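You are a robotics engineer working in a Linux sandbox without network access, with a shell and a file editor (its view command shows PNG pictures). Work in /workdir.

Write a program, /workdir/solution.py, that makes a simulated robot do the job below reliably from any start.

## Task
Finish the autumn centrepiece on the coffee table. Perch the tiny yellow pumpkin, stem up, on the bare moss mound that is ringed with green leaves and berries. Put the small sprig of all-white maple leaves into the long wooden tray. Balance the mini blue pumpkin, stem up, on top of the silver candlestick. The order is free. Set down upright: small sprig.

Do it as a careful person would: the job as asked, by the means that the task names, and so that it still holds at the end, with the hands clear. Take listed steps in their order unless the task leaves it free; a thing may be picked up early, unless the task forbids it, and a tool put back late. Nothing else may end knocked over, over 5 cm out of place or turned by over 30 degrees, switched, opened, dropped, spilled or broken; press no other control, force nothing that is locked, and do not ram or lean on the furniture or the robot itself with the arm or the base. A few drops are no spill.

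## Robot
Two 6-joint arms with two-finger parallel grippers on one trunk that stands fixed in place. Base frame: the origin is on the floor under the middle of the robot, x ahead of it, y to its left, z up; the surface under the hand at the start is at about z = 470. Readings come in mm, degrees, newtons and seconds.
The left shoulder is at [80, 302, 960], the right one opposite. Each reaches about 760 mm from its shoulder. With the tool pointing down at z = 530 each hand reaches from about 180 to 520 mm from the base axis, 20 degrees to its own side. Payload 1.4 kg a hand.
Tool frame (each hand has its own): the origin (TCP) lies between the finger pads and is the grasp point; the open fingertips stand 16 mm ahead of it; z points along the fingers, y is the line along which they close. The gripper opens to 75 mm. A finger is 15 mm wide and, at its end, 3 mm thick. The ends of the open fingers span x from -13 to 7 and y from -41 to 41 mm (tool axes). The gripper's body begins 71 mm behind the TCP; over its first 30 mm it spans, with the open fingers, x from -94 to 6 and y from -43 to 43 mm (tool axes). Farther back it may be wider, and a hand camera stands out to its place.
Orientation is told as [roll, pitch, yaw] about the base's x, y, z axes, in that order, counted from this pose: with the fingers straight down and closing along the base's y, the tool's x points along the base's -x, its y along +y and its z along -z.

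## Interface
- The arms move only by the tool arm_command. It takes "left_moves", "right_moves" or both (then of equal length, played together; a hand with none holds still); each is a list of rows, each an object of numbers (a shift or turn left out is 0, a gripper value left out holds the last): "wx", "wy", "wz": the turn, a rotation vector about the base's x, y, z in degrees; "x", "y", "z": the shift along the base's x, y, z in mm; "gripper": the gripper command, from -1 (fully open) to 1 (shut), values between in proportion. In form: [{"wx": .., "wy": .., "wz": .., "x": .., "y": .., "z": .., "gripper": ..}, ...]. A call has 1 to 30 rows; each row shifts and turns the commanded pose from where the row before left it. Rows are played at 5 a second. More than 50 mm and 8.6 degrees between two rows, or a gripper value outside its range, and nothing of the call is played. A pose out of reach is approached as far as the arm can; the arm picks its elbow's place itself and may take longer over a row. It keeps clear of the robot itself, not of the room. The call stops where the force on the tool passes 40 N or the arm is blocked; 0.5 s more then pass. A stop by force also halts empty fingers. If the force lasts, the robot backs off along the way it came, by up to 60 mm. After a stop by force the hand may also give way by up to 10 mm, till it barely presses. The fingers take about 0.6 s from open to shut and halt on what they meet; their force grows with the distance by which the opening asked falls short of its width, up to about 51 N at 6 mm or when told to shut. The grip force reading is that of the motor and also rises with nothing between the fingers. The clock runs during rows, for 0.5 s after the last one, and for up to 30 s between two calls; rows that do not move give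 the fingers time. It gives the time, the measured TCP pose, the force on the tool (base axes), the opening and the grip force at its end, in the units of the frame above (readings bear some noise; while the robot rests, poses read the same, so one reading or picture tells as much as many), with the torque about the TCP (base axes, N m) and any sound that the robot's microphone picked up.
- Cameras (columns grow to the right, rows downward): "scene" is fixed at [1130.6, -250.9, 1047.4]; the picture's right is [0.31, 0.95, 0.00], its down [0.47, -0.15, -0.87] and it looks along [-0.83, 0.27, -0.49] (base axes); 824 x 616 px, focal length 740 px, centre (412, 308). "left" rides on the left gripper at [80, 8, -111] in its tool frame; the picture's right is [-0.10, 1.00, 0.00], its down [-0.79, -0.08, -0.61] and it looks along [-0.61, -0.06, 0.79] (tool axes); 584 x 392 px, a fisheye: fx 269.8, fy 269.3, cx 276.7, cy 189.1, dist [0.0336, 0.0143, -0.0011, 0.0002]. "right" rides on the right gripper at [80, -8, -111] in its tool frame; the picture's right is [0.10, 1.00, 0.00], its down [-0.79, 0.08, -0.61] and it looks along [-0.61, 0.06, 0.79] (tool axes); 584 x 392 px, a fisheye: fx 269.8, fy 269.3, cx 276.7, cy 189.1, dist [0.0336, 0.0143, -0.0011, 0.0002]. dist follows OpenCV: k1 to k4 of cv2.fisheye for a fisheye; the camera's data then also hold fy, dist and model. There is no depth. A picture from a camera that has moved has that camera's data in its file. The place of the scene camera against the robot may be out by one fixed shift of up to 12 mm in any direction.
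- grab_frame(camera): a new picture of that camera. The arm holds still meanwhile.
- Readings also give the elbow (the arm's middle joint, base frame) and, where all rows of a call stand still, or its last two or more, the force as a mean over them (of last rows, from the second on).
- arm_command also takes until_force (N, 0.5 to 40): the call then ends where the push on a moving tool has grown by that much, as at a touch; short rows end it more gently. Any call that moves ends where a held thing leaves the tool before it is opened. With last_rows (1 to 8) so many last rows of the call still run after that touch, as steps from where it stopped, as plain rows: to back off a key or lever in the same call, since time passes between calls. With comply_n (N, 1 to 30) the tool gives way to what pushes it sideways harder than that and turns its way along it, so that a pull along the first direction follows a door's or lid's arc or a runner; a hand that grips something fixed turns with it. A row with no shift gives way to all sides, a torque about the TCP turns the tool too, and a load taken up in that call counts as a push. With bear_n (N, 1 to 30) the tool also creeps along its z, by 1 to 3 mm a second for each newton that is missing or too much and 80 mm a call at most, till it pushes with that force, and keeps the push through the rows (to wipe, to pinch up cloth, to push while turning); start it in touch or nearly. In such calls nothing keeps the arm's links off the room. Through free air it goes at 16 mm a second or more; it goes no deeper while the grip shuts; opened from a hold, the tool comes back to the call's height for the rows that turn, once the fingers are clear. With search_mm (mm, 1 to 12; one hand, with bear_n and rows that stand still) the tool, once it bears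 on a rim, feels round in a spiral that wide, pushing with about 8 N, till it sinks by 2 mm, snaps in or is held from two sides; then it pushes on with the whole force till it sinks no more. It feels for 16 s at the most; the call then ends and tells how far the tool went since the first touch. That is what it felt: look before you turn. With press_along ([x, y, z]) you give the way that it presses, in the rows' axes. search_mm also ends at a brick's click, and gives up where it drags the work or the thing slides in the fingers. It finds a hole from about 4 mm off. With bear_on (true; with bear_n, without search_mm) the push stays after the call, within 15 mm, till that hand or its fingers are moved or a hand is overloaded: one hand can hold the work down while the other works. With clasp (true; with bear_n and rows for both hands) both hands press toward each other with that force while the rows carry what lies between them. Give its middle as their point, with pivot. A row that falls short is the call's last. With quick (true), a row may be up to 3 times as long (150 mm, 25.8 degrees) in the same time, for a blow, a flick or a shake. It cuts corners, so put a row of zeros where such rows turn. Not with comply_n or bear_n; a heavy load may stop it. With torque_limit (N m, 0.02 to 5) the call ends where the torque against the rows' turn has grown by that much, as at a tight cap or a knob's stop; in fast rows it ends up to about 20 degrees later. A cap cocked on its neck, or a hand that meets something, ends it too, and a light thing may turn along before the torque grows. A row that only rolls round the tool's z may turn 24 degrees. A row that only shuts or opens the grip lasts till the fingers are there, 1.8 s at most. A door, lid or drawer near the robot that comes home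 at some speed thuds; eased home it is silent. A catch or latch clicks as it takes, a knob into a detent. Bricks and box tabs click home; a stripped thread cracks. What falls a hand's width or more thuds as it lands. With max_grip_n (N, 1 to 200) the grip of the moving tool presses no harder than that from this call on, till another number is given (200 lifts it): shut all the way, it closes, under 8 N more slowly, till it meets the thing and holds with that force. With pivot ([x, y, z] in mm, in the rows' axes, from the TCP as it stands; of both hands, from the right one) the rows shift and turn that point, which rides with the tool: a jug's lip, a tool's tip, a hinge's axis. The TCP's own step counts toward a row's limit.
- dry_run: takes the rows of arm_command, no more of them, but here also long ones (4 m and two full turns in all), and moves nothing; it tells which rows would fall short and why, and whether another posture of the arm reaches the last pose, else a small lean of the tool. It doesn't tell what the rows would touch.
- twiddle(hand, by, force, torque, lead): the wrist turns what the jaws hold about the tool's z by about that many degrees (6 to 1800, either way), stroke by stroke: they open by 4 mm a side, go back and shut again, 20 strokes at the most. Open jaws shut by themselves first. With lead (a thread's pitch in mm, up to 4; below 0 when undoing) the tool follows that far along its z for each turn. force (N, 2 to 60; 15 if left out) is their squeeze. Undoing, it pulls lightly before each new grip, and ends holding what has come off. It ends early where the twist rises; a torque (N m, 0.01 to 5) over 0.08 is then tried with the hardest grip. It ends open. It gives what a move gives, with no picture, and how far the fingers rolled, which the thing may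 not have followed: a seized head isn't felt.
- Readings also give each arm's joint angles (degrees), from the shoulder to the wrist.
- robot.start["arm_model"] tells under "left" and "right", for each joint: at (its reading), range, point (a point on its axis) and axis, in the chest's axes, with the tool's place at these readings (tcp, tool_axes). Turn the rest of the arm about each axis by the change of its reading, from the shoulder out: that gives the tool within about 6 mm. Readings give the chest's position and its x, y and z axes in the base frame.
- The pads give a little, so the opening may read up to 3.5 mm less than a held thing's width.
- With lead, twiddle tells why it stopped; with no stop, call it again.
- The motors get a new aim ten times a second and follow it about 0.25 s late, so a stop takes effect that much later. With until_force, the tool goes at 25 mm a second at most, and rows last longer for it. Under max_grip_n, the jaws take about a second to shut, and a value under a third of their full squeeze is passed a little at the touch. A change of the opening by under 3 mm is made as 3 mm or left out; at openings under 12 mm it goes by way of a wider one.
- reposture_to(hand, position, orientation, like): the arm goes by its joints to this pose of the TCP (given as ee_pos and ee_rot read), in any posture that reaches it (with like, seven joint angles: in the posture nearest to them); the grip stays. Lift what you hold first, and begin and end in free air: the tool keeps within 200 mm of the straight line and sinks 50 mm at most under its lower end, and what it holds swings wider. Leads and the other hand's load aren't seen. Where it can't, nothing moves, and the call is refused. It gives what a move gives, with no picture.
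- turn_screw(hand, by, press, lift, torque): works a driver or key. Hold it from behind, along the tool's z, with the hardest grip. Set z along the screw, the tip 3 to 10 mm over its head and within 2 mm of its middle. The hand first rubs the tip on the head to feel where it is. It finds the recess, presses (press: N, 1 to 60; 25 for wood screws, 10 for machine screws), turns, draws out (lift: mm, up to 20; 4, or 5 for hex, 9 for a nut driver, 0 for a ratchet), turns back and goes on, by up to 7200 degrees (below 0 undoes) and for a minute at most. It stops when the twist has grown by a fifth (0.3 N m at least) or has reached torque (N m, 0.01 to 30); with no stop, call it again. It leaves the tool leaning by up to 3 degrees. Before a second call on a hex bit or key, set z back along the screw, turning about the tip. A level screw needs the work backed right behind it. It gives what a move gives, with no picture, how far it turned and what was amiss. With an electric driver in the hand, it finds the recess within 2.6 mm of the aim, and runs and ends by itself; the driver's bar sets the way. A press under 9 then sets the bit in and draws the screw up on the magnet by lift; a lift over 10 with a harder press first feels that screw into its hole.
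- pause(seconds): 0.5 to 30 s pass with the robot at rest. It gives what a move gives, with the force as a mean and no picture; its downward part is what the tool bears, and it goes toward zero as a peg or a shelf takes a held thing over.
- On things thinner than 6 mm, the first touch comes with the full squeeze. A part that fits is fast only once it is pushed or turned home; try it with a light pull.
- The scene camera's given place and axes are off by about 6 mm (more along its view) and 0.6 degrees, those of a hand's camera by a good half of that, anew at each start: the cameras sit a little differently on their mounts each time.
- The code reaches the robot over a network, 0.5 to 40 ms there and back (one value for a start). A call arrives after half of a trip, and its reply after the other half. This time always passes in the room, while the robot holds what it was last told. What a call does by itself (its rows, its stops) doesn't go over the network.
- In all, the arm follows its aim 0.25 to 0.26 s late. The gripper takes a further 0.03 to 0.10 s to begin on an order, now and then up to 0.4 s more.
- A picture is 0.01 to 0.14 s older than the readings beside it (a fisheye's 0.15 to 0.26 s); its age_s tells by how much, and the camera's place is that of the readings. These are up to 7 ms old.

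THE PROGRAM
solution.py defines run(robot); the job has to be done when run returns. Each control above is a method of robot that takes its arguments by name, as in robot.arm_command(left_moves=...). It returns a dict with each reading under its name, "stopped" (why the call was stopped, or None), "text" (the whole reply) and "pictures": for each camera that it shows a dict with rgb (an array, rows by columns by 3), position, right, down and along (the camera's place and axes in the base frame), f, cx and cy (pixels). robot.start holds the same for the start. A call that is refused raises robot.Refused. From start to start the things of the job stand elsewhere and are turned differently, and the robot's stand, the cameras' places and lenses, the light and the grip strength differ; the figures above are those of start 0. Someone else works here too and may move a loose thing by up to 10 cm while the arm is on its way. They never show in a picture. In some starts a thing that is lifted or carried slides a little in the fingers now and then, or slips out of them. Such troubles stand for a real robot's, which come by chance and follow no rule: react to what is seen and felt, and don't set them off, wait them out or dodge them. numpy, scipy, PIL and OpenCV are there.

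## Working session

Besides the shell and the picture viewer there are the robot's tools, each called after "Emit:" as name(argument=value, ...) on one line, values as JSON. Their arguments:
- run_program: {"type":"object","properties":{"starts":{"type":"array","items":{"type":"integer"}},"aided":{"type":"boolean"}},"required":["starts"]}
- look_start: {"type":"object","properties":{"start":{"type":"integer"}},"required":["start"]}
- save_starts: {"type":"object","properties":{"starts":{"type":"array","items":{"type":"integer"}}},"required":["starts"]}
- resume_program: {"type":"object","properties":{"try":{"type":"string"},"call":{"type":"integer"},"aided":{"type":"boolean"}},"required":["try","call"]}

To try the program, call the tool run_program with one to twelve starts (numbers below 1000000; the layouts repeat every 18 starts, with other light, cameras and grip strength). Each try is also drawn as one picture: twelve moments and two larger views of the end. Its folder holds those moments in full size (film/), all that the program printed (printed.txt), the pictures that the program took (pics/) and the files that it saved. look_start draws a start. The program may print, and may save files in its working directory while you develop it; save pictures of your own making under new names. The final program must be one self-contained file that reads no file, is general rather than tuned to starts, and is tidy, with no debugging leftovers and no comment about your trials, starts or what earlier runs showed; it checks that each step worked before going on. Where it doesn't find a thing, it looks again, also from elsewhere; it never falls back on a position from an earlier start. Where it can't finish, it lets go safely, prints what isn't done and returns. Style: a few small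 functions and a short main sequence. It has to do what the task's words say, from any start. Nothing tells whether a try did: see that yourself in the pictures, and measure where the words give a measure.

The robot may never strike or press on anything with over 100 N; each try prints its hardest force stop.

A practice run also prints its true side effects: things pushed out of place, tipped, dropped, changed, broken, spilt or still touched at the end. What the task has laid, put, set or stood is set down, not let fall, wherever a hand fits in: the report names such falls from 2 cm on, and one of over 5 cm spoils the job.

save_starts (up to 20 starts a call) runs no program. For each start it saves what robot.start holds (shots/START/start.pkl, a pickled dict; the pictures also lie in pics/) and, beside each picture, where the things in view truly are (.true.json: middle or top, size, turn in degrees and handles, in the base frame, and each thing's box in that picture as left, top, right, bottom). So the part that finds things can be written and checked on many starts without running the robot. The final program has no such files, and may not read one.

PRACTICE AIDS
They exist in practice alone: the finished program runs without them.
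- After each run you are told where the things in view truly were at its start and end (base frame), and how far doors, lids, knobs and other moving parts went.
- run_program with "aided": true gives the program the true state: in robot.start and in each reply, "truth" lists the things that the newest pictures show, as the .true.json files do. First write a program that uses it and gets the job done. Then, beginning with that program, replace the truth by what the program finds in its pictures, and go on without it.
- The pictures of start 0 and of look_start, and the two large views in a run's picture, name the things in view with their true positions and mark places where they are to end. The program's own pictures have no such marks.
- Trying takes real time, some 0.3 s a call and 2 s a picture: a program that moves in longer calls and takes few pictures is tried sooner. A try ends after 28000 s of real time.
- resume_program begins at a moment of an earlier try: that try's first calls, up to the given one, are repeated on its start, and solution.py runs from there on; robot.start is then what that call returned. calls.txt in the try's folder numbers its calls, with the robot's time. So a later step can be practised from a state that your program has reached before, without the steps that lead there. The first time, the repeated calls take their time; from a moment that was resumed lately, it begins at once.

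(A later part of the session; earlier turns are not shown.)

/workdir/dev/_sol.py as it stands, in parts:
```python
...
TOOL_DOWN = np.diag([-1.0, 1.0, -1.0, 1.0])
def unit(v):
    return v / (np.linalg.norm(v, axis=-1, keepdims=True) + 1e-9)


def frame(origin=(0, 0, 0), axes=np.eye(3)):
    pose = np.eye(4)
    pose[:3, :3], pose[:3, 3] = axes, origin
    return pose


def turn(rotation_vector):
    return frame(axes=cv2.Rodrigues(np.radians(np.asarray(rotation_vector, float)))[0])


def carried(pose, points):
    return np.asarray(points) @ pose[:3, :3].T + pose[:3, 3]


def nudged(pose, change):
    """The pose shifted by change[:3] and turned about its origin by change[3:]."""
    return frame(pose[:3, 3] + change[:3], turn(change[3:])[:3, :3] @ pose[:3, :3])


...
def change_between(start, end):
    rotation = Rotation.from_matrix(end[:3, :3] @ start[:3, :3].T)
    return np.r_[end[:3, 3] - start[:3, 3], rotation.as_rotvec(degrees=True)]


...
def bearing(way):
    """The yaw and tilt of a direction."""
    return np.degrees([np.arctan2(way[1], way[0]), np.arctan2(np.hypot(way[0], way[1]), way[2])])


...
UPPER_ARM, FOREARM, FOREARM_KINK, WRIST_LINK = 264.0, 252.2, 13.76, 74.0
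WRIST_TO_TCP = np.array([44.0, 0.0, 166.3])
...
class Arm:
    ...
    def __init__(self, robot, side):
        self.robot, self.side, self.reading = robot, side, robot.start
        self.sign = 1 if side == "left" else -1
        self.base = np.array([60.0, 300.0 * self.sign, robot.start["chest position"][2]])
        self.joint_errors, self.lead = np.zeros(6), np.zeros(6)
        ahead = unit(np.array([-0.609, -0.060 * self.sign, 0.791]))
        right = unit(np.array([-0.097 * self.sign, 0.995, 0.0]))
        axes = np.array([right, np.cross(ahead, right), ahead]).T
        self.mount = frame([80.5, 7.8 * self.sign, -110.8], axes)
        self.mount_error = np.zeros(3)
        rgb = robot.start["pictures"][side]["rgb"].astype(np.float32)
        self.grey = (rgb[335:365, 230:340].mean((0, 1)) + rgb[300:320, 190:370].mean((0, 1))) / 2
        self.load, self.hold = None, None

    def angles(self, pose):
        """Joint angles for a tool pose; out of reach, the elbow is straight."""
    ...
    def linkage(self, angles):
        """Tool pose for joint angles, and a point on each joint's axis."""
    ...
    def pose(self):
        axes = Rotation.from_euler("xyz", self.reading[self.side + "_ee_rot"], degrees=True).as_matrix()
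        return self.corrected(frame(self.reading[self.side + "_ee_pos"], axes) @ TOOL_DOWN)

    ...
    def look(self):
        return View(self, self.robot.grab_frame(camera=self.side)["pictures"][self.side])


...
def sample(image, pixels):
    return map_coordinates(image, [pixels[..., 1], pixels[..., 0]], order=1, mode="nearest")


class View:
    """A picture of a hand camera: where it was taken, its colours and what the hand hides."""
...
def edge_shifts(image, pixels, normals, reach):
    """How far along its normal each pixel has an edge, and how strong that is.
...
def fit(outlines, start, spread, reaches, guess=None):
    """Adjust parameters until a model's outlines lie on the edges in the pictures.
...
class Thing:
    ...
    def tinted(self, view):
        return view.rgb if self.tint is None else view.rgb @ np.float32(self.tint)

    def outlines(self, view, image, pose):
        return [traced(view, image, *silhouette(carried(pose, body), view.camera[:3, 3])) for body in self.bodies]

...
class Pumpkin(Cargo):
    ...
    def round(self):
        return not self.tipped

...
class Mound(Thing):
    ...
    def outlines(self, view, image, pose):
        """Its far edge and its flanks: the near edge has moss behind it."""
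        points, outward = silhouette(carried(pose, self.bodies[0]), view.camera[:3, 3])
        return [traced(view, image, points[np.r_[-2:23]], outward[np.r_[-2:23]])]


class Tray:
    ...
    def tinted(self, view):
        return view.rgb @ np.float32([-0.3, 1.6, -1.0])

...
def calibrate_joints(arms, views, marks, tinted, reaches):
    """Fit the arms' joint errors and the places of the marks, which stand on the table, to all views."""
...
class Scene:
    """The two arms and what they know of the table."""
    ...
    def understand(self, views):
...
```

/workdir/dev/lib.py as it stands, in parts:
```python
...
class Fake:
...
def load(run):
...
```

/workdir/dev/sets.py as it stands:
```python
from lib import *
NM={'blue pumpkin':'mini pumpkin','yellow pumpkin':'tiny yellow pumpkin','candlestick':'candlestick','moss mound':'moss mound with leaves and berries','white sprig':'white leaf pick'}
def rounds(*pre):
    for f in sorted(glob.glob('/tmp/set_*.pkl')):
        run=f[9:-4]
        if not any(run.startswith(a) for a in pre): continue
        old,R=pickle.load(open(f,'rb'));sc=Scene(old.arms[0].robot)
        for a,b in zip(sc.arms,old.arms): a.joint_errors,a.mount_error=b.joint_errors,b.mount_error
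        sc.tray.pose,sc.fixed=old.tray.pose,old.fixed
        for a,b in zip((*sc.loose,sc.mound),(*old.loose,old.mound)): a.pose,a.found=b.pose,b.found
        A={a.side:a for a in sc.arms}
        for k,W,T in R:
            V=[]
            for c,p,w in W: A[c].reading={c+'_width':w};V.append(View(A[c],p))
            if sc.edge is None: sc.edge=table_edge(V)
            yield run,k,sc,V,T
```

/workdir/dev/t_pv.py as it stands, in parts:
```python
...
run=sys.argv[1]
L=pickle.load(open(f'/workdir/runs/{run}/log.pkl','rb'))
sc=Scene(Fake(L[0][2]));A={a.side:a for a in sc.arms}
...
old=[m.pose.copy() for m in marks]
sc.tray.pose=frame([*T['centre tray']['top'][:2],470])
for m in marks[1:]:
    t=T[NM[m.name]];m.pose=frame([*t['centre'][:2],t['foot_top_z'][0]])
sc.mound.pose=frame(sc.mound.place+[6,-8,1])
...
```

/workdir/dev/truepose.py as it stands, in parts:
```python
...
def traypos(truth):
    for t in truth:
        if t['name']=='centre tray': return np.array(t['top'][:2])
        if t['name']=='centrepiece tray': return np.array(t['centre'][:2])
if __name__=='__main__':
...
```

View /workdir/pics/m2.png

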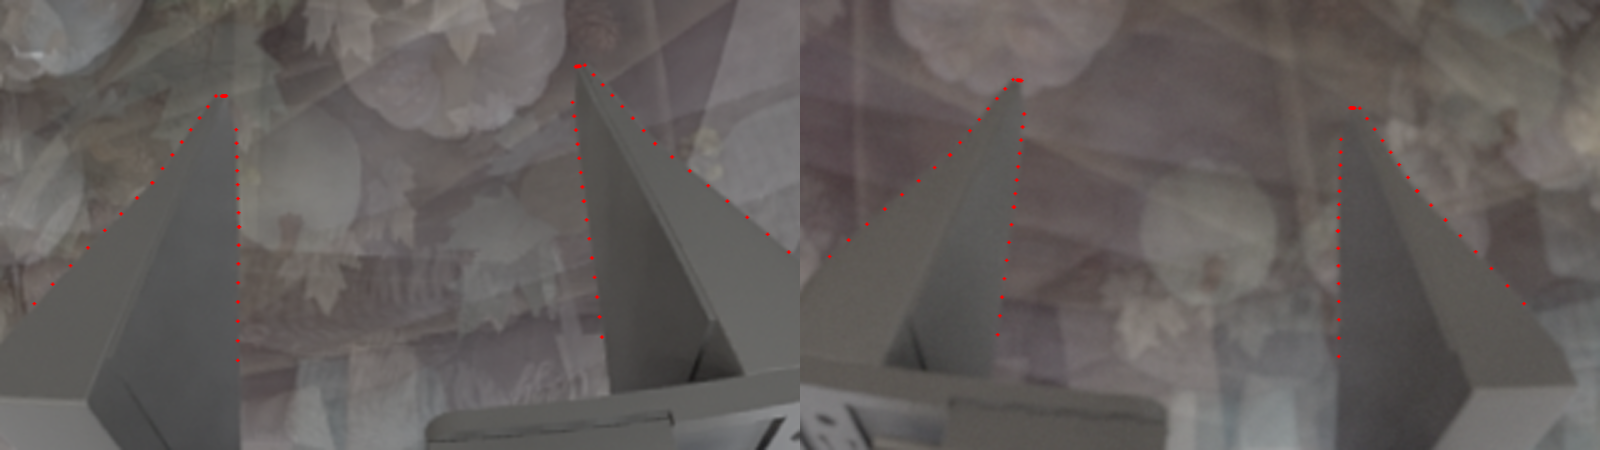

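View /workdir/pics/m.png

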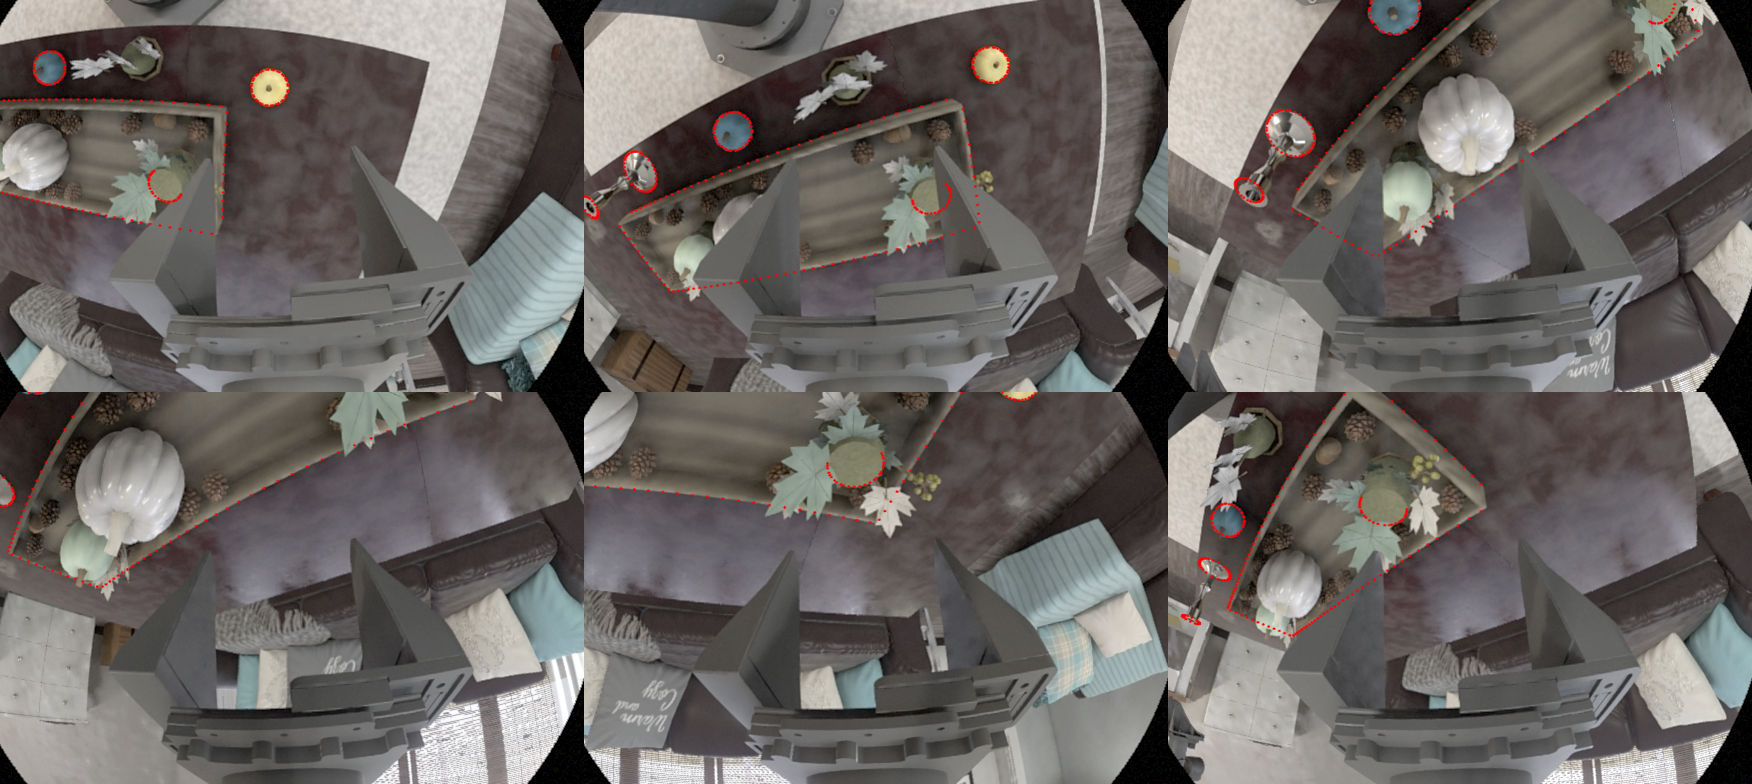

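```bash
cd /workdir/dev; cat > t_lm.py <<'E'
from sets import *
import _sol
run=sys.argv[1]
L=pickle.load(open(f'/workdir/runs/{run}/log.pkl','rb'))
sc=Scene(Fake(L[0][2]));A={a.side:a for a in sc.arms}
fr=[i for i in range(len(L)) if L[i][0]=='grab_frame'][:12]
V=[View(A[L[i][1]['camera']],L[i][2]['pictures'][L[i][1]['camera']]) for i in fr]
T={t['name']:t for i in fr for t in L[i][2]['truth']}
sc.understand(V)
marks=[sc.tray,sc.yellow,sc.blue,sc.candlestick]
sc.yellow.pose=frame([305,400,470])
def rep(m): print('%.2f'%m,sc.tray.pose[:3,3],bearing(sc.tray.pose[:3,0])[0].round(1),*[a.joint_errors for a in sc.arms],[a.joint_errors[1:4].sum().round(1) for a in sc.arms],flush=True)
for k in range(3): rep(calibrate_joints(sc.arms,V,marks,lambda m,v:m.tinted(v),(16,12,10,7,5,3)))
sc.tray.pose=frame([*T['centre tray']['top'][:2],470])
for m in marks[1:]:
    t=T[NM[m.name]];m.pose=frame([*t['centre'][:2],t['foot_top_z'][0]])
sc.arms[0].joint_errors=np.array([0,3.3,-5.6,6.8,0.2,3]);sc.arms[1].joint_errors=np.array([-2.3,.9,-1.7,2.7,4.7,.4])
print('from truth')
for k in range(3): rep(calibrate_joints(sc.arms,V,marks,lambda m,v:m.tinted(v),(10,7,5,3)))
E
python t_lm.py 033_start300006; python - <<'E'
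import pickle,numpy as np
np.set_printoptions(precision=1,suppress=True,linewidth=200)
L=pickle.load(open('/workdir/runs/033_start300006/log.pkl','rb'));st=L[0][2]
print({k:v for k,v in st.items() if k not in('pictures','truth','text','arm_model')})
print(st['arm_model']['left'])
L=pickle.load(open('/workdir/runs/031_start107015/log.pkl','rb'));st=L[0][2]
print(st['chest position'],st['arm_model']['left'])
E
```

```text
0.70 [445.5  -5.8 468.6] -0.1 [ 0.6  4.3 -6.7  9.5  0.8  2.8] [-1.1  0.4  1.1  1.   4.7  1.7] [np.float64(7.1), np.float64(2.4)]
0.70 [445.5  -5.9 468.6] -0.1 [ 0.5  4.4 -6.8  9.5  0.8  2.8] [-1.1  0.4  1.1  1.   4.7  1.7] [np.float64(7.1), np.float64(2.4)]
0.70 [445.4  -5.9 468.6] -0.1 [ 0.6  4.4 -6.7  9.5  0.8  2.8] [-1.1  0.4  1.1  1.   4.7  1.7] [np.float64(7.1), np.float64(2.4)]
from truth
0.71 [445.4  -5.7 468.7] -0.1 [ 0.4  4.  -6.   8.9  0.9  2.7] [-1.1  0.4  1.   1.   4.7  1.7] [np.float64(6.8), np.float64(2.4)]
0.70 [446.1  -6.1 468.6] -0.1 [ 0.6  4.5 -7.   9.7  0.9  2.8] [-1.1  0.4  0.9  1.1  4.7  1.7] [np.float64(7.2), np.float64(2.4)]
0.70 [446.2  -6.3 468.6] -0.2 [ 0.5  4.5 -7.1  9.7  0.9  2.8] [-1.1  0.4  1.   1.1  4.7  1.7] [np.float64(7.2), np.float64(2.4)]
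{'stopped': None, 'time': 0.0, 'left_ee_pos': [356.8, 331.1, 847.0], 'left_ee_rot': [0.5, -0.8, -0.6], 'left_ft_force': [-0.2, 0.1, 0.4], 'left_ft_torque': [-0.02, 0.04, -0.02], 'left_width': 75.0, 'left_grasp_force': 0.1, 'left_joint angles': [-4.9, 21.2, 0.0, 110.4, 47.5, 90.4, -5.5], 'left_elbow': [175.2, 309.9, 1205.9], 'right_ee_pos': [329.2, -48.2, 812.9], 'right_ee_rot': [0.4, 0.0, 0.3], 'right_ft_force': [0.6, 0.3, 0.1], 'right_ft_torque': [0.05, 0.01, 0.0], 'right_width': 75.0, 'right_grasp_force': 0.0, 'right_joint angles': [38.7, 36.8, 0.0, 94.9, 48.1, 89.6, 38.4], 'right_elbow': [199.1, -189.0, 1170.9], 'chest position': [-0.0, 0.0, 959.9], 'chest axes': [[1.0, -0.0002, 0.0], [0.0002, 1.0, 0.0], [0.0, 0.0, 1.0]]}
{'at': [-4.94, 21.25, 0.0, 110.42, 47.47, 90.39, -5.52], 'range': [[-148.0, 173.0], [-88.0, 118.0], [0.0, 0.0], [2.0, 175.0], [-88.0, 88.0], [2.0, 178.0], [-118.0, 118.0]], 'point': [[60.0, 300.0, -40.9], [79.9, 301.7, 0.0], [79.9, 301.7, 0.0], [175.2, 309.9, 246.1], [397.3, 329.1, 128.0], [437.8, 332.7, 54.6], [398.9, 329.5, 18.7]], 'axis': [[0.0, 0.0, -1.0], [-0.0861, 0.9963, 0.0], [0.0, 0.0, 0.0], [-0.0861, 0.9963, 0.0], [-0.0861, 0.9963, 0.0], [0.9962, 0.0861, 0.015], [-0.0144, -0.0081, 0.9999]], 'slides': [False, False, False, False, False, False, False], 'tcp': [356.8, 331.1, -112.9], 'tool_axes': [[-0.9998, 0.0101, -0.0143], [0.0099, 0.9999, 0.0083], [0.0144, 0.0081, -0.9999]]}
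[-0.1, 0.2, 960.1] {'at': [53.52, 40.49, 0.0, 85.23, 53.68, 89.46, 53.4], 'range': [[-148.0, 173.0], [-88.0, 118.0], [0.0, 0.0], [2.0, 175.0], [-88.0, 88.0], [2.0, 178.0], [-118.0, 118.0]], 'point': [[60.0, 300.0, -40.9], [71.9, 283.9, 0.0], [71.9, 283.9, 0.0], [173.8, 146.1, 200.8], [312.9, -42.0, 106.4], [336.8, -74.4, 32.9], [313.3, -43.1, -2.8]], 'axis': [[0.0, 0.0, -1.0], [0.8041, 0.5945, 0.0], [0.0, 0.0, 0.0], [0.8041, 0.5945, 0.0], [0.8041, 0.5945, 0.0], [0.5945, -0.804, 0.0105], [0.0013, 0.014, 0.9999]], 'slides': [False, False, False, False, False, False, False], 'tcp': [269.1, -44.9, -133.8], 'tool_axes': [[-1.0, 0.0022, 0.0012], [0.0022, 0.9999, -0.014], [-0.0013, -0.014, -0.9999]]}
```

```bash
cd /workdir; ls runs/*/log.pkl | wc -l; du -sh runs; df -h . | tail -1; python - <<'E'
import glob,pickle,os
for f in sorted(glob.glob('/workdir/runs/*/notes.txt')):
    t=open(f).read()
    print(f.split('/')[-2]+('*' if ' err ' in t else '')+':'+str(t.count('> understand')),end=' ')
E
```

```text
139
11G	runs
/dev/vda        252G   15G   67G  18% /
004_start6*:0 005_start10*:0 007_start10*:0 008_start0:0 008_start11:0 008_start14:0 008_start15:0 008_start16:0 008_start2:0 008_start3:0 008_start5:0 008_start8:0 008_start9:0 009_start0*:1 009_start3*:1 010_start0*:1 010_start3*:1 012_start1*:1 012_start2*:1 012_start4*:1 012_start5*:8 012_start6*:3 012_start7*:1 012_start8*:1 012_start9*:1 014_start10*:1 014_start11*:2 014_start12*:2 014_start13*:2 014_start14*:2 014_start15*:1 014_start16*:1 014_start17*:1 014_start5*:3 015_start54*:2 015_start57*:1 015_start63*:1 015_start64*:1 015_start65*:2 015_start67*:1 015_start68*:2 015_start69*:1 015_start70*:2 015_start71*:1 016_start73*:6 016_start74*:3 016_start76*:4 016_start78*:5 016_start79*:4 016_start84*:9 017_start10100:3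 017_start1091:2 017_start11101:2 017_start12102:3 017_start2092:2 017_start3093:2 017_start4094:2 017_start5095:2 017_start6096:2 017_start7097:3 017_start8098:2 017_start9099:9 018_start109*:1 018_start110*:1 018_start112*:2 018_start114*:2 018_start115*:1 018_start120*:2 019_start109*:4 019_start110*:12 019_start114*:6 019_start120*:12 020_start113*:12 020_start117*:6 020_start118*:12 020_start121*:12 020_start123*:11 020_start125*:12 021_start118*:3 021_start126*:12 021_start127*:4 021_start129*:3 022_start118*:2 022_start126*:2 022_start127*:4 022_start129*:2 023_start2000:10 023_start2001:2 023_start2002:3 023_start2003:3 023_start2004:2 023_start2005:2 023_start2006:3 023_start2007:2 023_start2008:2 023_start2009:3 023_start2010:3 023_start2011:2 024_start2000:1 024_start2011:1 024_start2012:1 024_start2013:1 024_start2014:1 024_start2015:1 024_start2016:2 024_start2017:1 024_start2018:1 024_start2019:1 024_start2020:1 024_start2021:1 025_start2022:2 025_start2023:2 026_start2024:3 026_start2025:2 026_start2026:2 026_start2027:2 026_start2028:2 026_start2029:2 026_start2030:2 026_start2031:2 026_start2032:5 026_start2033:2 027_start2032*:6 027_start2034*:6 027_start2035*:10 027_start2036*:10 028_start2035*:6 028_start2037*:10 028_start2038*:10 028_start2039*:10 029_start2036*:3 029_start2039*:7 029_start2040*:4 029_start2041*:3 031_start107015*:4 033_start300006*:10 
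```

```bash
cd /workdir/dev; cat > pv.py <<'E'
from sets import *
part=int(sys.argv[1])
runs=[f.split('/')[-2] for f in sorted(glob.glob('/workdir/runs/*/notes.txt')) if ' err ' in open(f).read() and '> understand' in open(f).read()]
seen={};[seen.__setitem__(r.split('_')[1],r) for r in runs];runs=sorted(seen.values(),reverse=True)
for run in runs[part::2]:
    if os.path.exists(f'/tmp/pv_{run}.pkl'): continue
    L=pickle.load(open(f'/workdir/runs/{run}/log.pkl','rb'))
    sc=Scene(Fake(L[0][2]));A={a.side:a for a in sc.arms}
    fr=[i for i in range(len(L)) if L[i][0]=='grab_frame'][:12]
    P=[(L[i][1]['camera'],L[i][2]['pictures'][L[i][1]['camera']]) for i in fr]
    V=[View(A[c],p) for c,p in P]
    T={t['name']:t for i in fr for t in L[i][2]['truth']}
    st={k:v for k,v in L[0][2].items()};del L
    try: sc.understand(V)
    except Trouble as e: print(run,e);continue
    marks=[sc.tray,sc.yellow,sc.blue,sc.candlestick]
    old=sc.tray.pose.copy();est={m.name:m.pose.copy() for m in (*marks,sc.mound,sc.sprig)}
    tc=T['centre tray']['top'][:2] if 'centre tray' in T else T['centrepiece tray']['centre'][:2]
    sc.tray.pose=frame([*tc,470])
    for m in marks[1:]:
        t=T[NM[m.name]];m.pose=frame([*t['centre'][:2],t['foot_top_z'][0]])
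    sh=(sc.tray.pose-old)[:3,3];out=[]
    for v in V:
        cam0=frame(sh)@v.camera;imgs=[m.tinted(v) for m in marks]
        def ol(x):
            v.camera=nudged(cam0,x);return [p for m,im in zip(marks,imgs) for p in m.outlines(v,im,m.pose)]
        x,mt=fit(ol,np.zeros(6),[15,15,15,3,3,3],(12,10,7,5,4,3,3));parts=ol(x);cam=v.camera.copy()
        px,nr=(np.vstack([p[k] for p in parts]) for k in(2,3));ok=np.concatenate([sample(m,p) for _,m,p,_ in parts])>0
        s,_=np.hstack([edge_shifts(i,p,n,3) for i,_,p,n in parts]);ok&=abs(s)<1.5
        J=np.array([((np.vstack([p[2] for p in ol(x+d)])-px)*nr).sum(1)/.05 for d in np.eye(6)*.05]).T[ok]
        out.append((v.arm.side,v.read_pose,cam,J.T@J,mt))
    pickle.dump((out,[a.mount_error for a in sc.arms],[a.joint_errors for a in sc.arms],est,{m.name:m.pose for m in marks},T,st,P),open(f'/tmp/pv_{run}.pkl','wb'))
    print(run,'tray err',-sh,np.round([o[-1] for o in out],2).min(),'pitch',[float(a.joint_errors[1:4].sum().round(1)) for a in sc.arms],'elbow',[float(a.joint_errors[2].round(1)) for a in sc.arms],flush=True)
E
export OMP_NUM_THREADS=1 OPENBLAS_NUM_THREADS=1; (python pv.py 0 > /tmp/pv0.txt 2>&1 & python pv.py 1 > /tmp/pv1.txt 2>&1; wait); cat /tmp/pv0.txt /tmp/pv1.txt
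```

```text
033_start300006 tray err [-19.5   8.9  -1.4] 0.81 pitch [7.2, 2.4] elbow [-6.8, 1.1]
029_start2041 tray err [-5.7  5.3 -0.6] 0.87 pitch [-0.7, -2.3] elbow [1.9, 2.0]
029_start2039 tray err [-8.7  2.6 -0.9] 0.77 pitch [4.1, -0.4] elbow [-2.3, 1.5]
028_start2038 tray err [-6.7  1.8 -0.8] 0.86 pitch [-0.3, -1.5] elbow [1.5, 2.1]
028_start2035 tray err [-7.3 -7.2 -0.6] 0.78 pitch [-2.1, 0.5] elbow [1.7, 0.7]
027_start2032 tray err [-11.9   4.4  -0.2] 0.75 pitch [1.5, 0.7] elbow [0.2, 0.9]
022_start127 tray err [-4.3 -9.  -0.7] 0.81 pitch [-2.1, 0.8] elbow [1.8, -0.1]
022_start118 tray err [-8.6  2.2 -0.3] 0.77 pitch [2.0, -0.2] elbow [-0.8, 1.4]
020_start123 tray err [-10.3 -11.1  -1.3] 0.74 pitch [-1.3, 4.7] elbow [2.3, -2.1]
020_start117 tray err [-6.4 -4.7 -0.4] 0.74 pitch [-2.6, 0.4] elbow [2.2, 0.6]
019_start120 tray err [-11.9   7.2  -0.9] 0.84 pitch [4.0, -0.4] elbow [-1.6, 2.2]
019_start110 tray err [-10.6  -7.4  -0.6] 0.78 pitch [-1.0, 1.2] elbow [1.0, 0.8]
018_start115 tray err [-3.9  5.9 -0.9] 0.85 pitch [-0.7, -1.9] elbow [1.6, 1.0]
016_start84 tray err [-10.2   9.   -1.1] 0.87 pitch [4.0, -0.4] elbow [-1.8, 2.3]
016_start78 tray err [-3.4 -3.8 -0.8] 0.85 pitch [-2.4, -0.3] elbow [1.7, 0.7]
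016_start74 tray err [-9.5 -6.3 -0.6] 0.84 pitch [-0.9, 1.3] elbow [0.8, 0.8]
015_start71 tray err [-11.1   5.5  -0.7] 0.81 pitch [2.1, -0.1] elbow [-0.2, 1.8]
015_start69 tray err [-10.5 -10.9  -1.2] 0.78 pitch [-1.3, 4.7] elbow [2.1, -2.1]
015_start67 tray err [-10.2  -5.5  -0.4] 0.82 pitch [-0.8, 1.4] elbow [1.6, 0.4]
015_start64 tray err [-7.   0.6 -0.5] 0.83 pitch [2.2, -0.3] elbow [-1.2, 1.3]
015_start57 tray err [-6.5 -8.8 -0.8] 0.84 pitch [-1.2, 2.8] elbow [1.7, -0.1]
014_start5 tray err [-11.2   6.9  -0.9] 0.89 pitch [4.1, -0.6] elbow [-1.8, 2.1]
014_start16 tray err [-13.4   1.3  -0.2] 0.82 pitch [1.4, 0.7] elbow [0.8, 1.1]
014_start14 tray err [-8.6 -1.4 -0.2] 0.78 pitch [-0.8, 0.1] elbow [1.5, 1.4]
014_start12 tray err [-12.4   7.2  -1. ] 0.77 pitch [4.0, -0.5] elbow [-1.9, 2.1]
014_start10 tray err [-6.1 -0.2 -0.5] 0.81 pitch [2.1, -0.3] elbow [-1.0, 1.1]
012_start8 tray err [-2.2  2.4 -0.8] 0.67 pitch [0.9, -2.4] elbow [-0.8, 1.8]
012_start6 tray err [-1.  -5.4  0. ] 0.89 pitch [-2.6, -0.3] elbow [1.2, 0.6]
012_start2 tray err [-9.1 -5.8 -0.5] 0.84 pitch [-0.8, 1.0] elbow [0.1, 0.4]
010_start3 tray err [ -6.7 -10.   -0.9] 0.79 pitch [-1.4, 2.9] elbow [2.2, -0.5]
031_start107015 tray err [-8.8  6.2 -1.1] 0.7 pitch [4.0, -0.3] elbow [-1.8, 1.4]
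029_start2040 tray err [-3.2 -6.6 -0.9] 0.88 pitch [-2.4, -0.3] elbow [1.6, 0.7]
029_start2036 tray err [-10.4  -5.8  -0.8] 0.83 pitch [-1.0, 1.3] elbow [1.1, 0.5]
028_start2037 tray err [ -6.7 -10.2  -0.8] 0.81 pitch [-1.4, 3.0] elbow [2.0, -0.6]
027_start2034 tray err [-18.1   8.2  -1.5] 0.84 pitch [6.9, 2.6] elbow [-5.5, 0.8]
022_start129 tray err [-5.  -9.7 -0.7] 0.79 pitch [-1.1, 3.1] elbow [1.4, -1.0]
022_start126 tray err [-18.    8.5  -1.4] 0.81 pitch [6.8, 2.6] elbow [-5.7, 0.2]
020_start125 tray err [-12.2   7.1  -0.4] 0.79 pitch [1.7, -0.0] elbow [0.1, 1.3]
020_start121 tray err [-8.5 -7.3 -0.6] 0.8 pitch [-0.8, 1.4] elbow [1.6, 0.1]
020_start113 tray err [-8.7  4.4 -0.9] 0.82 pitch [4.1, -0.4] elbow [-2.6, 1.4]
019_start114 tray err [-5.9 -4.6 -0.8] 0.77 pitch [-2.5, -0.0] elbow [1.9, 0.2]
019_start109 tray err [-4.3 -6.8 -0.6] 0.73 pitch [-2.1, 0.7] elbow [1.8, 0.1]
018_start112 tray err [-6.4 -1.5 -0.6] 0.83 pitch [-0.1, -1.3] elbow [0.8, 1.8]
016_start79 tray err [-4.   5.9 -0.8] 0.88 pitch [-0.7, -2.2] elbow [1.8, 1.8]
016_start76 tray err [-5.8  0.4 -0.7] 0.88 pitch [-0.1, -1.8] elbow [0.7, 2.6]
016_start73 tray err [ -4.9 -10.   -0.5] 0.79 pitch [-2.1, 0.4] elbow [1.8, 0.8]
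015_start70 tray err [-12.8   3.   -0.5] 0.8 pitch [1.6, 0.8] elbow [0.2, 1.0]
015_start68 tray err [-8.2  0.4 -0.5] 0.75 pitch [-1.0, -0.1] elbow [1.8, 1.6]
015_start65 tray err [-7.9 -4.7 -0.6] 0.78 pitch [-0.4, 1.1] elbow [1.4, -0.4]
015_start63 tray err [-5.7 -6.1 -0.7] 0.82 pitch [-2.6, 0.2] elbow [1.8, 1.0]
015_start54 tray err [-18.2   9.3  -1.6] 0.84 pitch [7.0, 2.4] elbow [-6.5, 1.2]
014_start17 tray err [-13.5   5.9  -0.6] 0.8 pitch [1.9, -0.1] elbow [-0.1, 1.7]
014_start15 tray err [-10.6 -13.8  -1.1] 0.78 pitch [-1.2, 4.7] elbow [1.7, -2.2]
014_start13 tray err [-8.4 -5.9 -0.7] 0.8 pitch [-0.6, 1.1] elbow [1.3, 0.8]
014_start11 tray err [-7.9 -6.9 -0.6] 0.75 pitch [-0.2, 0.9] elbow [1.2, 0.1]
012_start9 tray err [-5.  -8.1 -0.1] 0.86 pitch [-2.6, 0.2] elbow [1.5, 0.7]
012_start7 tray err [-1.5 10.4 -1.1] 0.85 pitch [-0.4, -2.3] elbow [1.0, 0.7]
012_start4 tray err [-2.7 -1.1 -0.8] 0.84 pitch [0.1, -1.4] elbow [-0.2, 1.1]
012_start1 tray err [-2.2 -6.3 -0.5] 0.75 pitch [-1.9, 0.6] elbow [0.5, -0.4]
010_start0 tray err [-18.4   8.5  -1.4] 0.81 pitch [7.2, 2.5] elbow [-6.5, 1.0]
```

```bash
cd /workdir/dev; cat > ms.py <<'E'
from sets import *
D=[]
for f in sorted(glob.glob('/tmp/pv_*.pkl')):
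    out,me,je,est,tr,T,st,P=pickle.load(open(f,'rb'));sc=Scene(Fake(st))
    for a,m in zip(sc.arms,me):
        a.robot=None;a.reading=None
        D.append((f[8:-4],a,m,[o for o in out if o[0]==a.side],a.angles(frame(st[a.side+'_ee_pos'],Rotation.from_euler('xyz',st[a.side+'_ee_rot'],degrees=True).as_matrix())@TOOL_DOWN)))
pickle.dump(D,open('/tmp/ms.pkl','wb'))
E
python ms.py; cat > ms2.py <<'E'
from sets import *
D=pickle.load(open('/tmp/ms.pkl','rb'))
r=np.radians
def torques(a,q):
    pose,p=a.linkage(q);out=np.array([np.cos(r(q[0])),np.sin(r(q[0])),0])
    ms=[((p[1]+p[2])/2,1.2,1),((p[2]+p[3])/2,1.0,2),((p[3]+p[4])/2,.5,3),(carried(pose,[-30,0,-90]),.8,5)]
    ax=[Z,np.cross(Z,out),np.cross(Z,out),np.cross(Z,out),None,-0*Z+pose[:3,2]];ax[4]=unit(np.cross(pose[:3,2],ax[3]))
    return np.array([sum(np.cross((c-p[j])/1000,[0,0,-9.8*w])@ax[j] for c,w,k in ms if k>=j) for j in range(6)])
# parameter blocks: name -> prior sd
B=dict(off=[3]*6,mt=[1.0]*3,mr=[.4]*3,bs=[10]*3,bt=[2]*2,sag=[.5,.5,2,2],gain=[.05]*6,back=[.5]*6,link=[5]*3,tcp=[5]*3)
names=list(B);idx={};n=0
for k in B: idx[k]=np.arange(n,n+len(B[k]));n+=len(B[k])
sd=np.concatenate([B[k] for k in B])
def model(a,m,q,dirn,tau,x):
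    g=lambda k:x[idx[k]]
    e=g('off')+np.r_[0,g('sag'),0]*tau+g('gain')*(q-[0,45,95,20,0,0])+g('back')*dirn
    ang=q+e+[0,0,0,FOREARM_KINK,0,0]
    links=[20*X,(UPPER_ARM+g('link')[0])*Z,(FOREARM+g('link')[1])*Z,(WRIST_LINK+g('link')[2])*Z,0*Z,WRIST_TO_TCP+g('tcp')]
    pose=frame(a.base+g('bs'))@turn([*g('bt'),0])
    for ax,an,l in zip([Z,Y,Y,Y,-X,Z],ang,links): pose=pose@turn(an*ax)@frame(l)
    return pose@frame(m+g('mt'))@a.mount@turn(g('mr'))
LIN=[]
for run,a,m,O,q0 in D:
    Q=[a.angles(o[1]) for o in O];dirs=np.sign(np.diff([q0,*Q],axis=0));taus=[torques(a,q) for q in Q]
    x0=np.zeros(n)
    for it in range(2):
        As,ys=[],[]
        for o,q,d,t in zip(O,Q,dirs,taus):
            c=model(a,m,q,d,t,x0);J=np.array([change_between(c,model(a,m,q,d,t,x0+s))/.01 for s in np.diag(sd*.01)]).T/sd
            C=np.linalg.inv(o[3]/2+np.diag(1/np.square([30,30,30,6,6,6])))+np.diag(np.square([.7,.7,.7,.1,.1,.1]));W=np.linalg.cholesky(np.linalg.inv(C)).T
            As.append(W@J);ys.append(W@(change_between(c,o[2])+J@x0))
        A,y=np.vstack(As),np.concatenate(ys);I=idx['off'];x0[I]=np.linalg.lstsq(A[:,I],y,rcond=None)[0]
    LIN.append((run,a.side,A,y))
pickle.dump((LIN,idx,sd),open('/tmp/lin.pkl','wb'))
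E
time python ms2.py; cat > ms3.py <<'E'
import pickle,numpy as np
np.set_printoptions(precision=2,suppress=True,linewidth=220)
LIN,idx,sd=pickle.load(open('/tmp/lin.pkl','rb'))
def solve(own,shared=()):
    I=np.concatenate([idx[k] for k in own]);S=np.concatenate([idx[k] for k in shared]) if shared else np.zeros(0,int)
    w=[np.ones(36) for _ in LIN];s={'left':np.zeros(len(S)),'right':np.zeros(len(S))}
    for it in range(6):
        for side in s:
            H=np.diag(1/sd[S]**2);g=np.zeros(len(S))
            for (run,sde,A,y),ww in zip(LIN,w):
                if sde!=side: continue
                a=A[:,I]*ww[:,None]*sd[I];Ci=np.linalg.inv(np.eye(36)+a@a.T);b=A[:,S]*ww[:,None];H=H+b.T@Ci@b;g=g+b.T@Ci@(y*ww)
            if len(S): s[side]=np.linalg.solve(H,g)
        xs=[];ch=[];ev=0
        for k,(run,side,A,y) in enumerate(LIN):
            a=A[:,I]*w[k][:,None]*sd[I];yy=y-A[:,S]@s[side];C=np.eye(36)+a@a.T;x=a.T@np.linalg.solve(C,yy*w[k])*sd[I]
            ev+=(yy*w[k])@np.linalg.solve(C,yy*w[k])+np.linalg.slogdet(C)[1]-2*np.log(w[k]).sum()
            e=np.square(yy-A[:,I]@x).reshape(6,6).sum(1);w[k]=np.repeat(1/np.sqrt(np.maximum(1,e/25)),6);xs.append(x);ch.append(e)
    ch=np.array(ch);l0=[k for k,l in enumerate(LIN) if int(l[0].split('start')[1])%18==0 and l[1]=='left']
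    print(own,shared,'ev %.1f'%(ev/len(LIN)),'med chi2 %.1f'%np.median(ch),'layout0 left %.1f'%np.median(ch[l0]),*([s['left'],s['right']] if len(S) else []))
    return np.array(xs),l0
if __name__=='__main__':
  base=['off','mt','mr']
  solve(['off']);solve(['off'],['sag']);solve(base);
  for k in ['bs','bt','sag','gain','back','link','tcp','mr']: solve(base,[k])
  for k in ['bs','bt','sag','gain','back','link','tcp']:
    xs,l0=solve(base+[k]);print('     mean',xs[:,12:].mean(0),'sd',xs[:,12:].std(0),'l0',xs[l0].mean(0))
E
python ms3.py
```

```text
['off'] () ev 162.0 med chi2 19.6 layout0 left 81.4
['off'] ['sag'] ev 133.7 med chi2 11.1 layout0 left 111.6 [0.04 0.23 0.75 2.32] [0.02 0.33 0.74 1.85]
['off', 'mt', 'mr'] () ev 157.7 med chi2 13.9 layout0 left 52.7
['off', 'mt', 'mr'] ['bs'] ev 147.9 med chi2 12.6 layout0 left 28.8 [3.73 1.89 9.28] [ 7.89 -1.12  5.34]
['off', 'mt', 'mr'] ['bt'] ev 131.2 med chi2 9.2 layout0 left 27.3 [ 0.34 -0.59] [-0.26 -0.89]
['off', 'mt', 'mr'] ['sag'] ev 127.1 med chi2 7.8 layout0 left 32.0 [0.08 0.22 0.53 5.5 ] [0.04 0.39 0.53 6.12]
['off', 'mt', 'mr'] ['gain'] ev 129.2 med chi2 8.4 layout0 left 35.0 [-0.    0.01 -0.02 -0.01 -0.03  0.  ] [-0.01 -0.   -0.03 -0.02 -0.03 -0.  ]
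['off', 'mt', 'mr'] ['back'] ev 137.7 med chi2 10.0 layout0 left 18.1 [-0.14 -0.13 -0.2  -0.1  -0.16 -0.02] [-0.29 -0.14 -0.24 -0.16 -0.2  -0.12]
['off', 'mt', 'mr'] ['link'] ev 145.1 med chi2 11.9 layout0 left 43.5 [-2.98 -4.   -7.03] [-5.24 -4.35 -5.56]
['off', 'mt', 'mr'] ['tcp'] ev 146.7 med chi2 12.6 layout0 left 43.8 [-0.45 -0.17 -6.77] [-1.9   0.67 -5.16]
['off', 'mt', 'mr'] ['mr'] ev 157.1 med chi2 13.8 layout0 left 54.0 [-0.41  0.08  0.24] [-0.26  0.09 -0.21]
['off', 'mt', 'mr', 'bs'] () ev 132.6 med chi2 8.6 layout0 left 9.8
     mean [7.3  0.23 5.99] sd [8.21 3.42 3.14] l0 [ 0.12  1.89  0.89  2.68 -0.34  2.48  1.33 -1.13 -1.53 -0.37 -0.03  0.55 27.59  2.29  6.83]
['off', 'mt', 'mr', 'bt'] () ev 130.4 med chi2 7.6 layout0 left 14.0
     mean [ 0.02 -0.85] sd [0.38 0.63] l0 [ 0.03  5.79 -4.47  5.63 -0.35  2.91 -1.48  0.5  -1.18 -0.08  0.08 -0.13  0.17 -2.58]
['off', 'mt', 'mr', 'sag'] () ev 140.4 med chi2 7.4 layout0 left 30.2
     mean [0.1  0.24 0.52 3.6 ] sd [0.09 0.23 0.23 1.32] l0 [ 0.24  1.27 -5.92  7.31 -0.37  3.28 -2.67  0.41  0.4  -0.79  0.59  0.28  0.27  0.23 -0.16  1.85]
['off', 'mt', 'mr', 'gain'] () ev 141.9 med chi2 6.2 layout0 left 23.5
     mean [-0.01  0.   -0.02 -0.01 -0.03 -0.  ] sd [0.01 0.02 0.01 0.01 0.01 0.01] l0 [ 0.01  3.32 -5.31  7.23 -0.45  3.54 -1.25  1.1  -0.15 -0.39  0.66  0.08 -0.03 -0.02 -0.05 -0.02 -0.01 -0.01]
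['off', 'mt', 'mr', 'back'] () ev 150.6 med chi2 8.5 layout0 left 13.0
     mean [-0.25 -0.12 -0.21 -0.14 -0.18 -0.11] sd [0.22 0.1  0.14 0.14 0.11 0.19] l0 [ 0.7   3.56 -4.99  7.14 -0.59  3.39 -3.3  -0.03 -0.06 -1.16  0.53  0.42 -0.51  0.01 -0.12 -0.26 -0.5  -0.16]
['off', 'mt', 'mr', 'link'] () ev 150.5 med chi2 11.6 layout0 left 47.7
     mean [-2.58 -3.2  -5.59] sd [2.81 2.96 1.81] l0 [ 0.18  4.07 -5.22  6.56 -0.16  3.03 -2.09 -0.14  0.42 -0.69  0.32  0.32  2.29  0.05 -2.87]
['off', 'mt', 'mr', 'tcp'] () ev 152.0 med chi2 12.1 layout0 left 39.5
     mean [-1.22  0.11 -5.34] sd [2.68 1.74 1.78] l0 [ 0.45  3.91 -5.01  6.47 -0.37  3.28 -0.24 -0.03 -0.11 -0.44  0.31  0.32 -5.92 -0.75 -2.73]
real	0m10.492s
user	0m10.644s
sys	0m0.052s
```

```bash
cd /workdir/dev; cat > ms4.py <<'E'
from ms3 import *
base=['off','mt','mr']
for sh in (['sag','back'],['sag','bt'],['sag','gain'],['sag','back','bt'],['sag','back','bs'],['sag','back','gain'],['sag','back','link','tcp']): solve(base,sh)
for k in (['bs'],['bt'],['sag'],['gain'],['back'],['link'],['tcp'],['bs','bt']):
    xs,l0=solve(base+k,['sag','back']);print('     mean',xs[:,12:].mean(0),'sd',xs[:,12:].std(0),'\n     l0',xs[l0].mean(0))
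xs,l0=solve(base,['sag','back']);print(xs.mean(0),xs.std(0),xs[l0].mean(0),sep='\n')
E
python ms4.py
```

```text
['off', 'mt', 'mr'] ['sag', 'back'] ev 118.5 med chi2 6.3 layout0 left 20.4 [ 0.12  0.12  0.49  4.44 -0.08 -0.07 -0.05 -0.06 -0.05  0.04] [ 0.04  0.16  0.69  3.3  -0.24 -0.04 -0.09 -0.15 -0.11 -0.08]
['off', 'mt', 'mr'] ['sag', 'bt'] ev 111.0 med chi2 5.4 layout0 left 21.3 [ 0.03  0.02  0.71  3.36  0.2  -0.6 ] [-0.04  0.19  0.86  2.72 -0.09 -0.9 ]
['off', 'mt', 'mr'] ['sag', 'gain'] ev 115.8 med chi2 6.6 layout0 left 24.9 [ 0.02  0.07 -0.17 16.36 -0.    0.01 -0.01 -0.02  0.08  0.  ] [ 0.08  0.08  2.08 18.63 -0.01 -0.01 -0.    0.02  0.1  -0.  ]
['off', 'mt', 'mr'] ['sag', 'back', 'bt'] ev 107.2 med chi2 4.5 layout0 left 19.6 [ 0.01 -0.03  0.76  2.47 -0.04  0.02 -0.01  0.01 -0.04  0.03  0.21 -0.58] [-0.03  0.16  0.89 -0.5  -0.19 -0.03 -0.05 -0.03 -0.14 -0.09 -0.02 -0.78]
['off', 'mt', 'mr'] ['sag', 'back', 'bs'] ev 113.4 med chi2 6.0 layout0 left 20.2 [ 0.09  0.18  0.47  4.61 -0.05 -0.09 -0.05 -0.04 -0.03  0.06  1.6  -0.04  3.31] [-0.02  0.25  0.85  3.62 -0.1  -0.06 -0.13 -0.15 -0.07  0.01  5.22  1.59 -0.88]
['off', 'mt', 'mr'] ['sag', 'back', 'gain'] ev 111.3 med chi2 5.6 layout0 left 20.2 [ 0.05  0.02 -0.23 16.67 -0.08 -0.07 -0.02  0.03  0.01  0.09  0.    0.02 -0.01 -0.01  0.09 -0.  ] [ 0.09 -0.24  2.83 14.86 -0.14 -0.04 -0.05 -0.09 -0.05 -0.02 -0.    0.   -0.    0.04  0.08 -0.  ]
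['off', 'mt', 'mr'] ['sag', 'back', 'link', 'tcp'] ev 115.3 med chi2 5.9 layout0 left 20.3 [ 0.12  0.19  0.45  5.87 -0.06 -0.1  -0.04 -0.05 -0.02  0.06  0.96 -1.03  1.5  -1.89 -0.2  -1.11] [ 0.15  0.31  0.6   5.04 -0.19 -0.06 -0.04 -0.14 -0.07 -0.04 -0.75  3.64  7.15 -4.01  0.93 -4.43]
['off', 'mt', 'mr', 'bs'] ['sag', 'back'] ev 91.8 med chi2 2.9 layout0 left 5.6 [ 0.09  0.3   0.4   5.84 -0.05 -0.1  -0.03 -0.02  0.03  0.05] [-0.01  0.22  0.86  3.45 -0.1  -0.07 -0.14 -0.15 -0.08  0.01]
     mean [4.53 0.59 1.16] sd [8.23 2.97 3.64] 
     l0 [ 0.34  0.   -0.04  4.03 -0.31  2.88  0.07 -0.58  0.05 -0.68  0.12  0.41 25.61  0.18  1.22]
['off', 'mt', 'mr', 'bt'] ['sag', 'back'] ev 104.5 med chi2 3.4 layout0 left 11.7 [ 0.02  0.08  0.68  3.04 -0.07  0.01  0.01  0.04 -0.   -0.02] [-0.03  0.17  0.88 -0.92 -0.2  -0.04 -0.07 -0.03 -0.16 -0.1 ]
     mean [ 0.08 -0.76] sd [0.26 0.64] 
     l0 [ 0.19  5.25 -4.67  5.92 -0.34  3.08 -1.93  0.54  0.39 -0.02  0.18 -0.07 -0.02 -2.59]
['off', 'mt', 'mr', 'sag'] ['sag', 'back'] ev 126.3 med chi2 5.8 layout0 left 18.1 [ 0.13  0.14  0.44  4.53 -0.09 -0.07 -0.05 -0.06 -0.05  0.03] [ 0.04  0.16  0.69  3.17 -0.25 -0.04 -0.09 -0.15 -0.12 -0.09]
     mean [0.   0.   0.01 0.06] sd [0.09 0.21 0.24 1.35] 
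     l0 [ 0.35  1.28 -5.88  7.44 -0.41  3.38 -3.35  0.47  0.64 -1.09  0.64  0.28  0.13  0.11 -0.68 -0.05]
['off', 'mt', 'mr', 'gain'] ['sag', 'back'] ev 125.7 med chi2 4.1 layout0 left 12.4 [ 0.1  -0.03  0.17 14.54 -0.08 -0.06 -0.02 -0.02  0.06  0.09] [ 0.1  -0.2   2.14 10.78 -0.16 -0.04 -0.07 -0.12 -0.07 -0.06]
     mean [-0.    0.   -0.01  0.01  0.06 -0.  ] sd [0.01 0.02 0.01 0.02 0.01 0.01] 
     l0 [ 0.24  2.39 -4.99  6.99 -0.48  3.59 -1.59  0.69 -0.03 -0.29  0.54  0.16 -0.03 -0.01 -0.04 -0.01  0.06 -0.01]
['off', 'mt', 'mr', 'back'] ['sag', 'back'] ev 131.4 med chi2 5.2 layout0 left 14.0 [ 0.14  0.13  0.45  5.04 -0.14 -0.08 -0.07 -0.08 -0.03 -0.02] [ 0.06  0.13  0.68  3.27 -0.25 -0.05 -0.11 -0.16 -0.12 -0.1 ]
     mean [-0. -0. -0. -0. -0. -0.] sd [0.22 0.09 0.13 0.13 0.09 0.19] 
     l0 [ 0.79  2.1  -5.31  7.41 -0.67  3.54 -3.64  0.15  1.27 -1.11  0.72  0.48 -0.39  0.   -0.14 -0.19 -0.2  -0.16]
['off', 'mt', 'mr', 'link'] ['sag', 'back'] ev 120.1 med chi2 5.8 layout0 left 19.4 [ 0.08  0.19  0.5   4.49 -0.09 -0.08 -0.06 -0.06 -0.05  0.04] [-0.01  0.36  0.78  3.24 -0.24 -0.04 -0.1  -0.15 -0.12 -0.09]
     mean [1.81 1.05 0.52] sd [2.32 3.6  1.84] 
     l0 [ 0.34  2.55 -5.14  6.97 -0.28  3.27 -3.07  0.28  0.87 -1.04  0.51  0.26  3.78 -0.82  2.15]
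['off', 'mt', 'mr', 'tcp'] ['sag', 'back'] ev 118.5 med chi2 6.1 layout0 left 17.2 [ 0.15  0.12  0.41  5.88 -0.06 -0.08 -0.04 -0.06 -0.02  0.05] [ 0.06  0.22  0.66  5.43 -0.21 -0.06 -0.08 -0.15 -0.07 -0.05]
     mean [-2.03  0.31  0.42] sd [2.63 1.86 1.74] 
     l0 [ 0.48  1.64 -4.9   7.26 -0.38  3.28 -0.27  0.04  0.1  -0.8   0.32  0.3  -6.75  0.99  2.48]
['off', 'mt', 'mr', 'bs', 'bt'] ['sag', 'back'] ev 90.0 med chi2 1.5 layout0 left 1.9 [ 0.04  0.07  0.67  2.41 -0.09 -0.01  0.    0.04 -0.02 -0.01] [-0.05  0.19  0.91  0.63 -0.13 -0.01 -0.05 -0.04 -0.1  -0.04]
     mean [ 1.64  0.71 -1.29 -0.01 -0.65] sd [8.2  2.65 2.94 0.19 0.33] 
     l0 [ 0.15  0.73 -0.24  4.79 -0.42  2.74  0.23 -0.19 -0.08 -0.11 -0.02  0.13 20.22  0.46 -4.1   0.25 -0.98]
['off', 'mt', 'mr'] ['sag', 'back'] ev 118.5 med chi2 6.3 layout0 left 20.4 [ 0.12  0.12  0.49  4.44 -0.08 -0.07 -0.05 -0.06 -0.05  0.04] [ 0.04  0.16  0.69  3.3  -0.24 -0.04 -0.09 -0.15 -0.11 -0.08]
[-0.07 -0.54 -0.54  0.43  0.05  0.13 -0.91  0.13  0.19 -0.54  0.06  0.  ]
[0.62 1.12 1.89 2.78 1.48 1.66 1.47 0.75 0.7  0.26 0.25 0.32]
[ 0.35  2.23 -5.6   7.57 -0.28  3.3  -3.07  0.35  1.38 -0.98  0.52  0.24]
```

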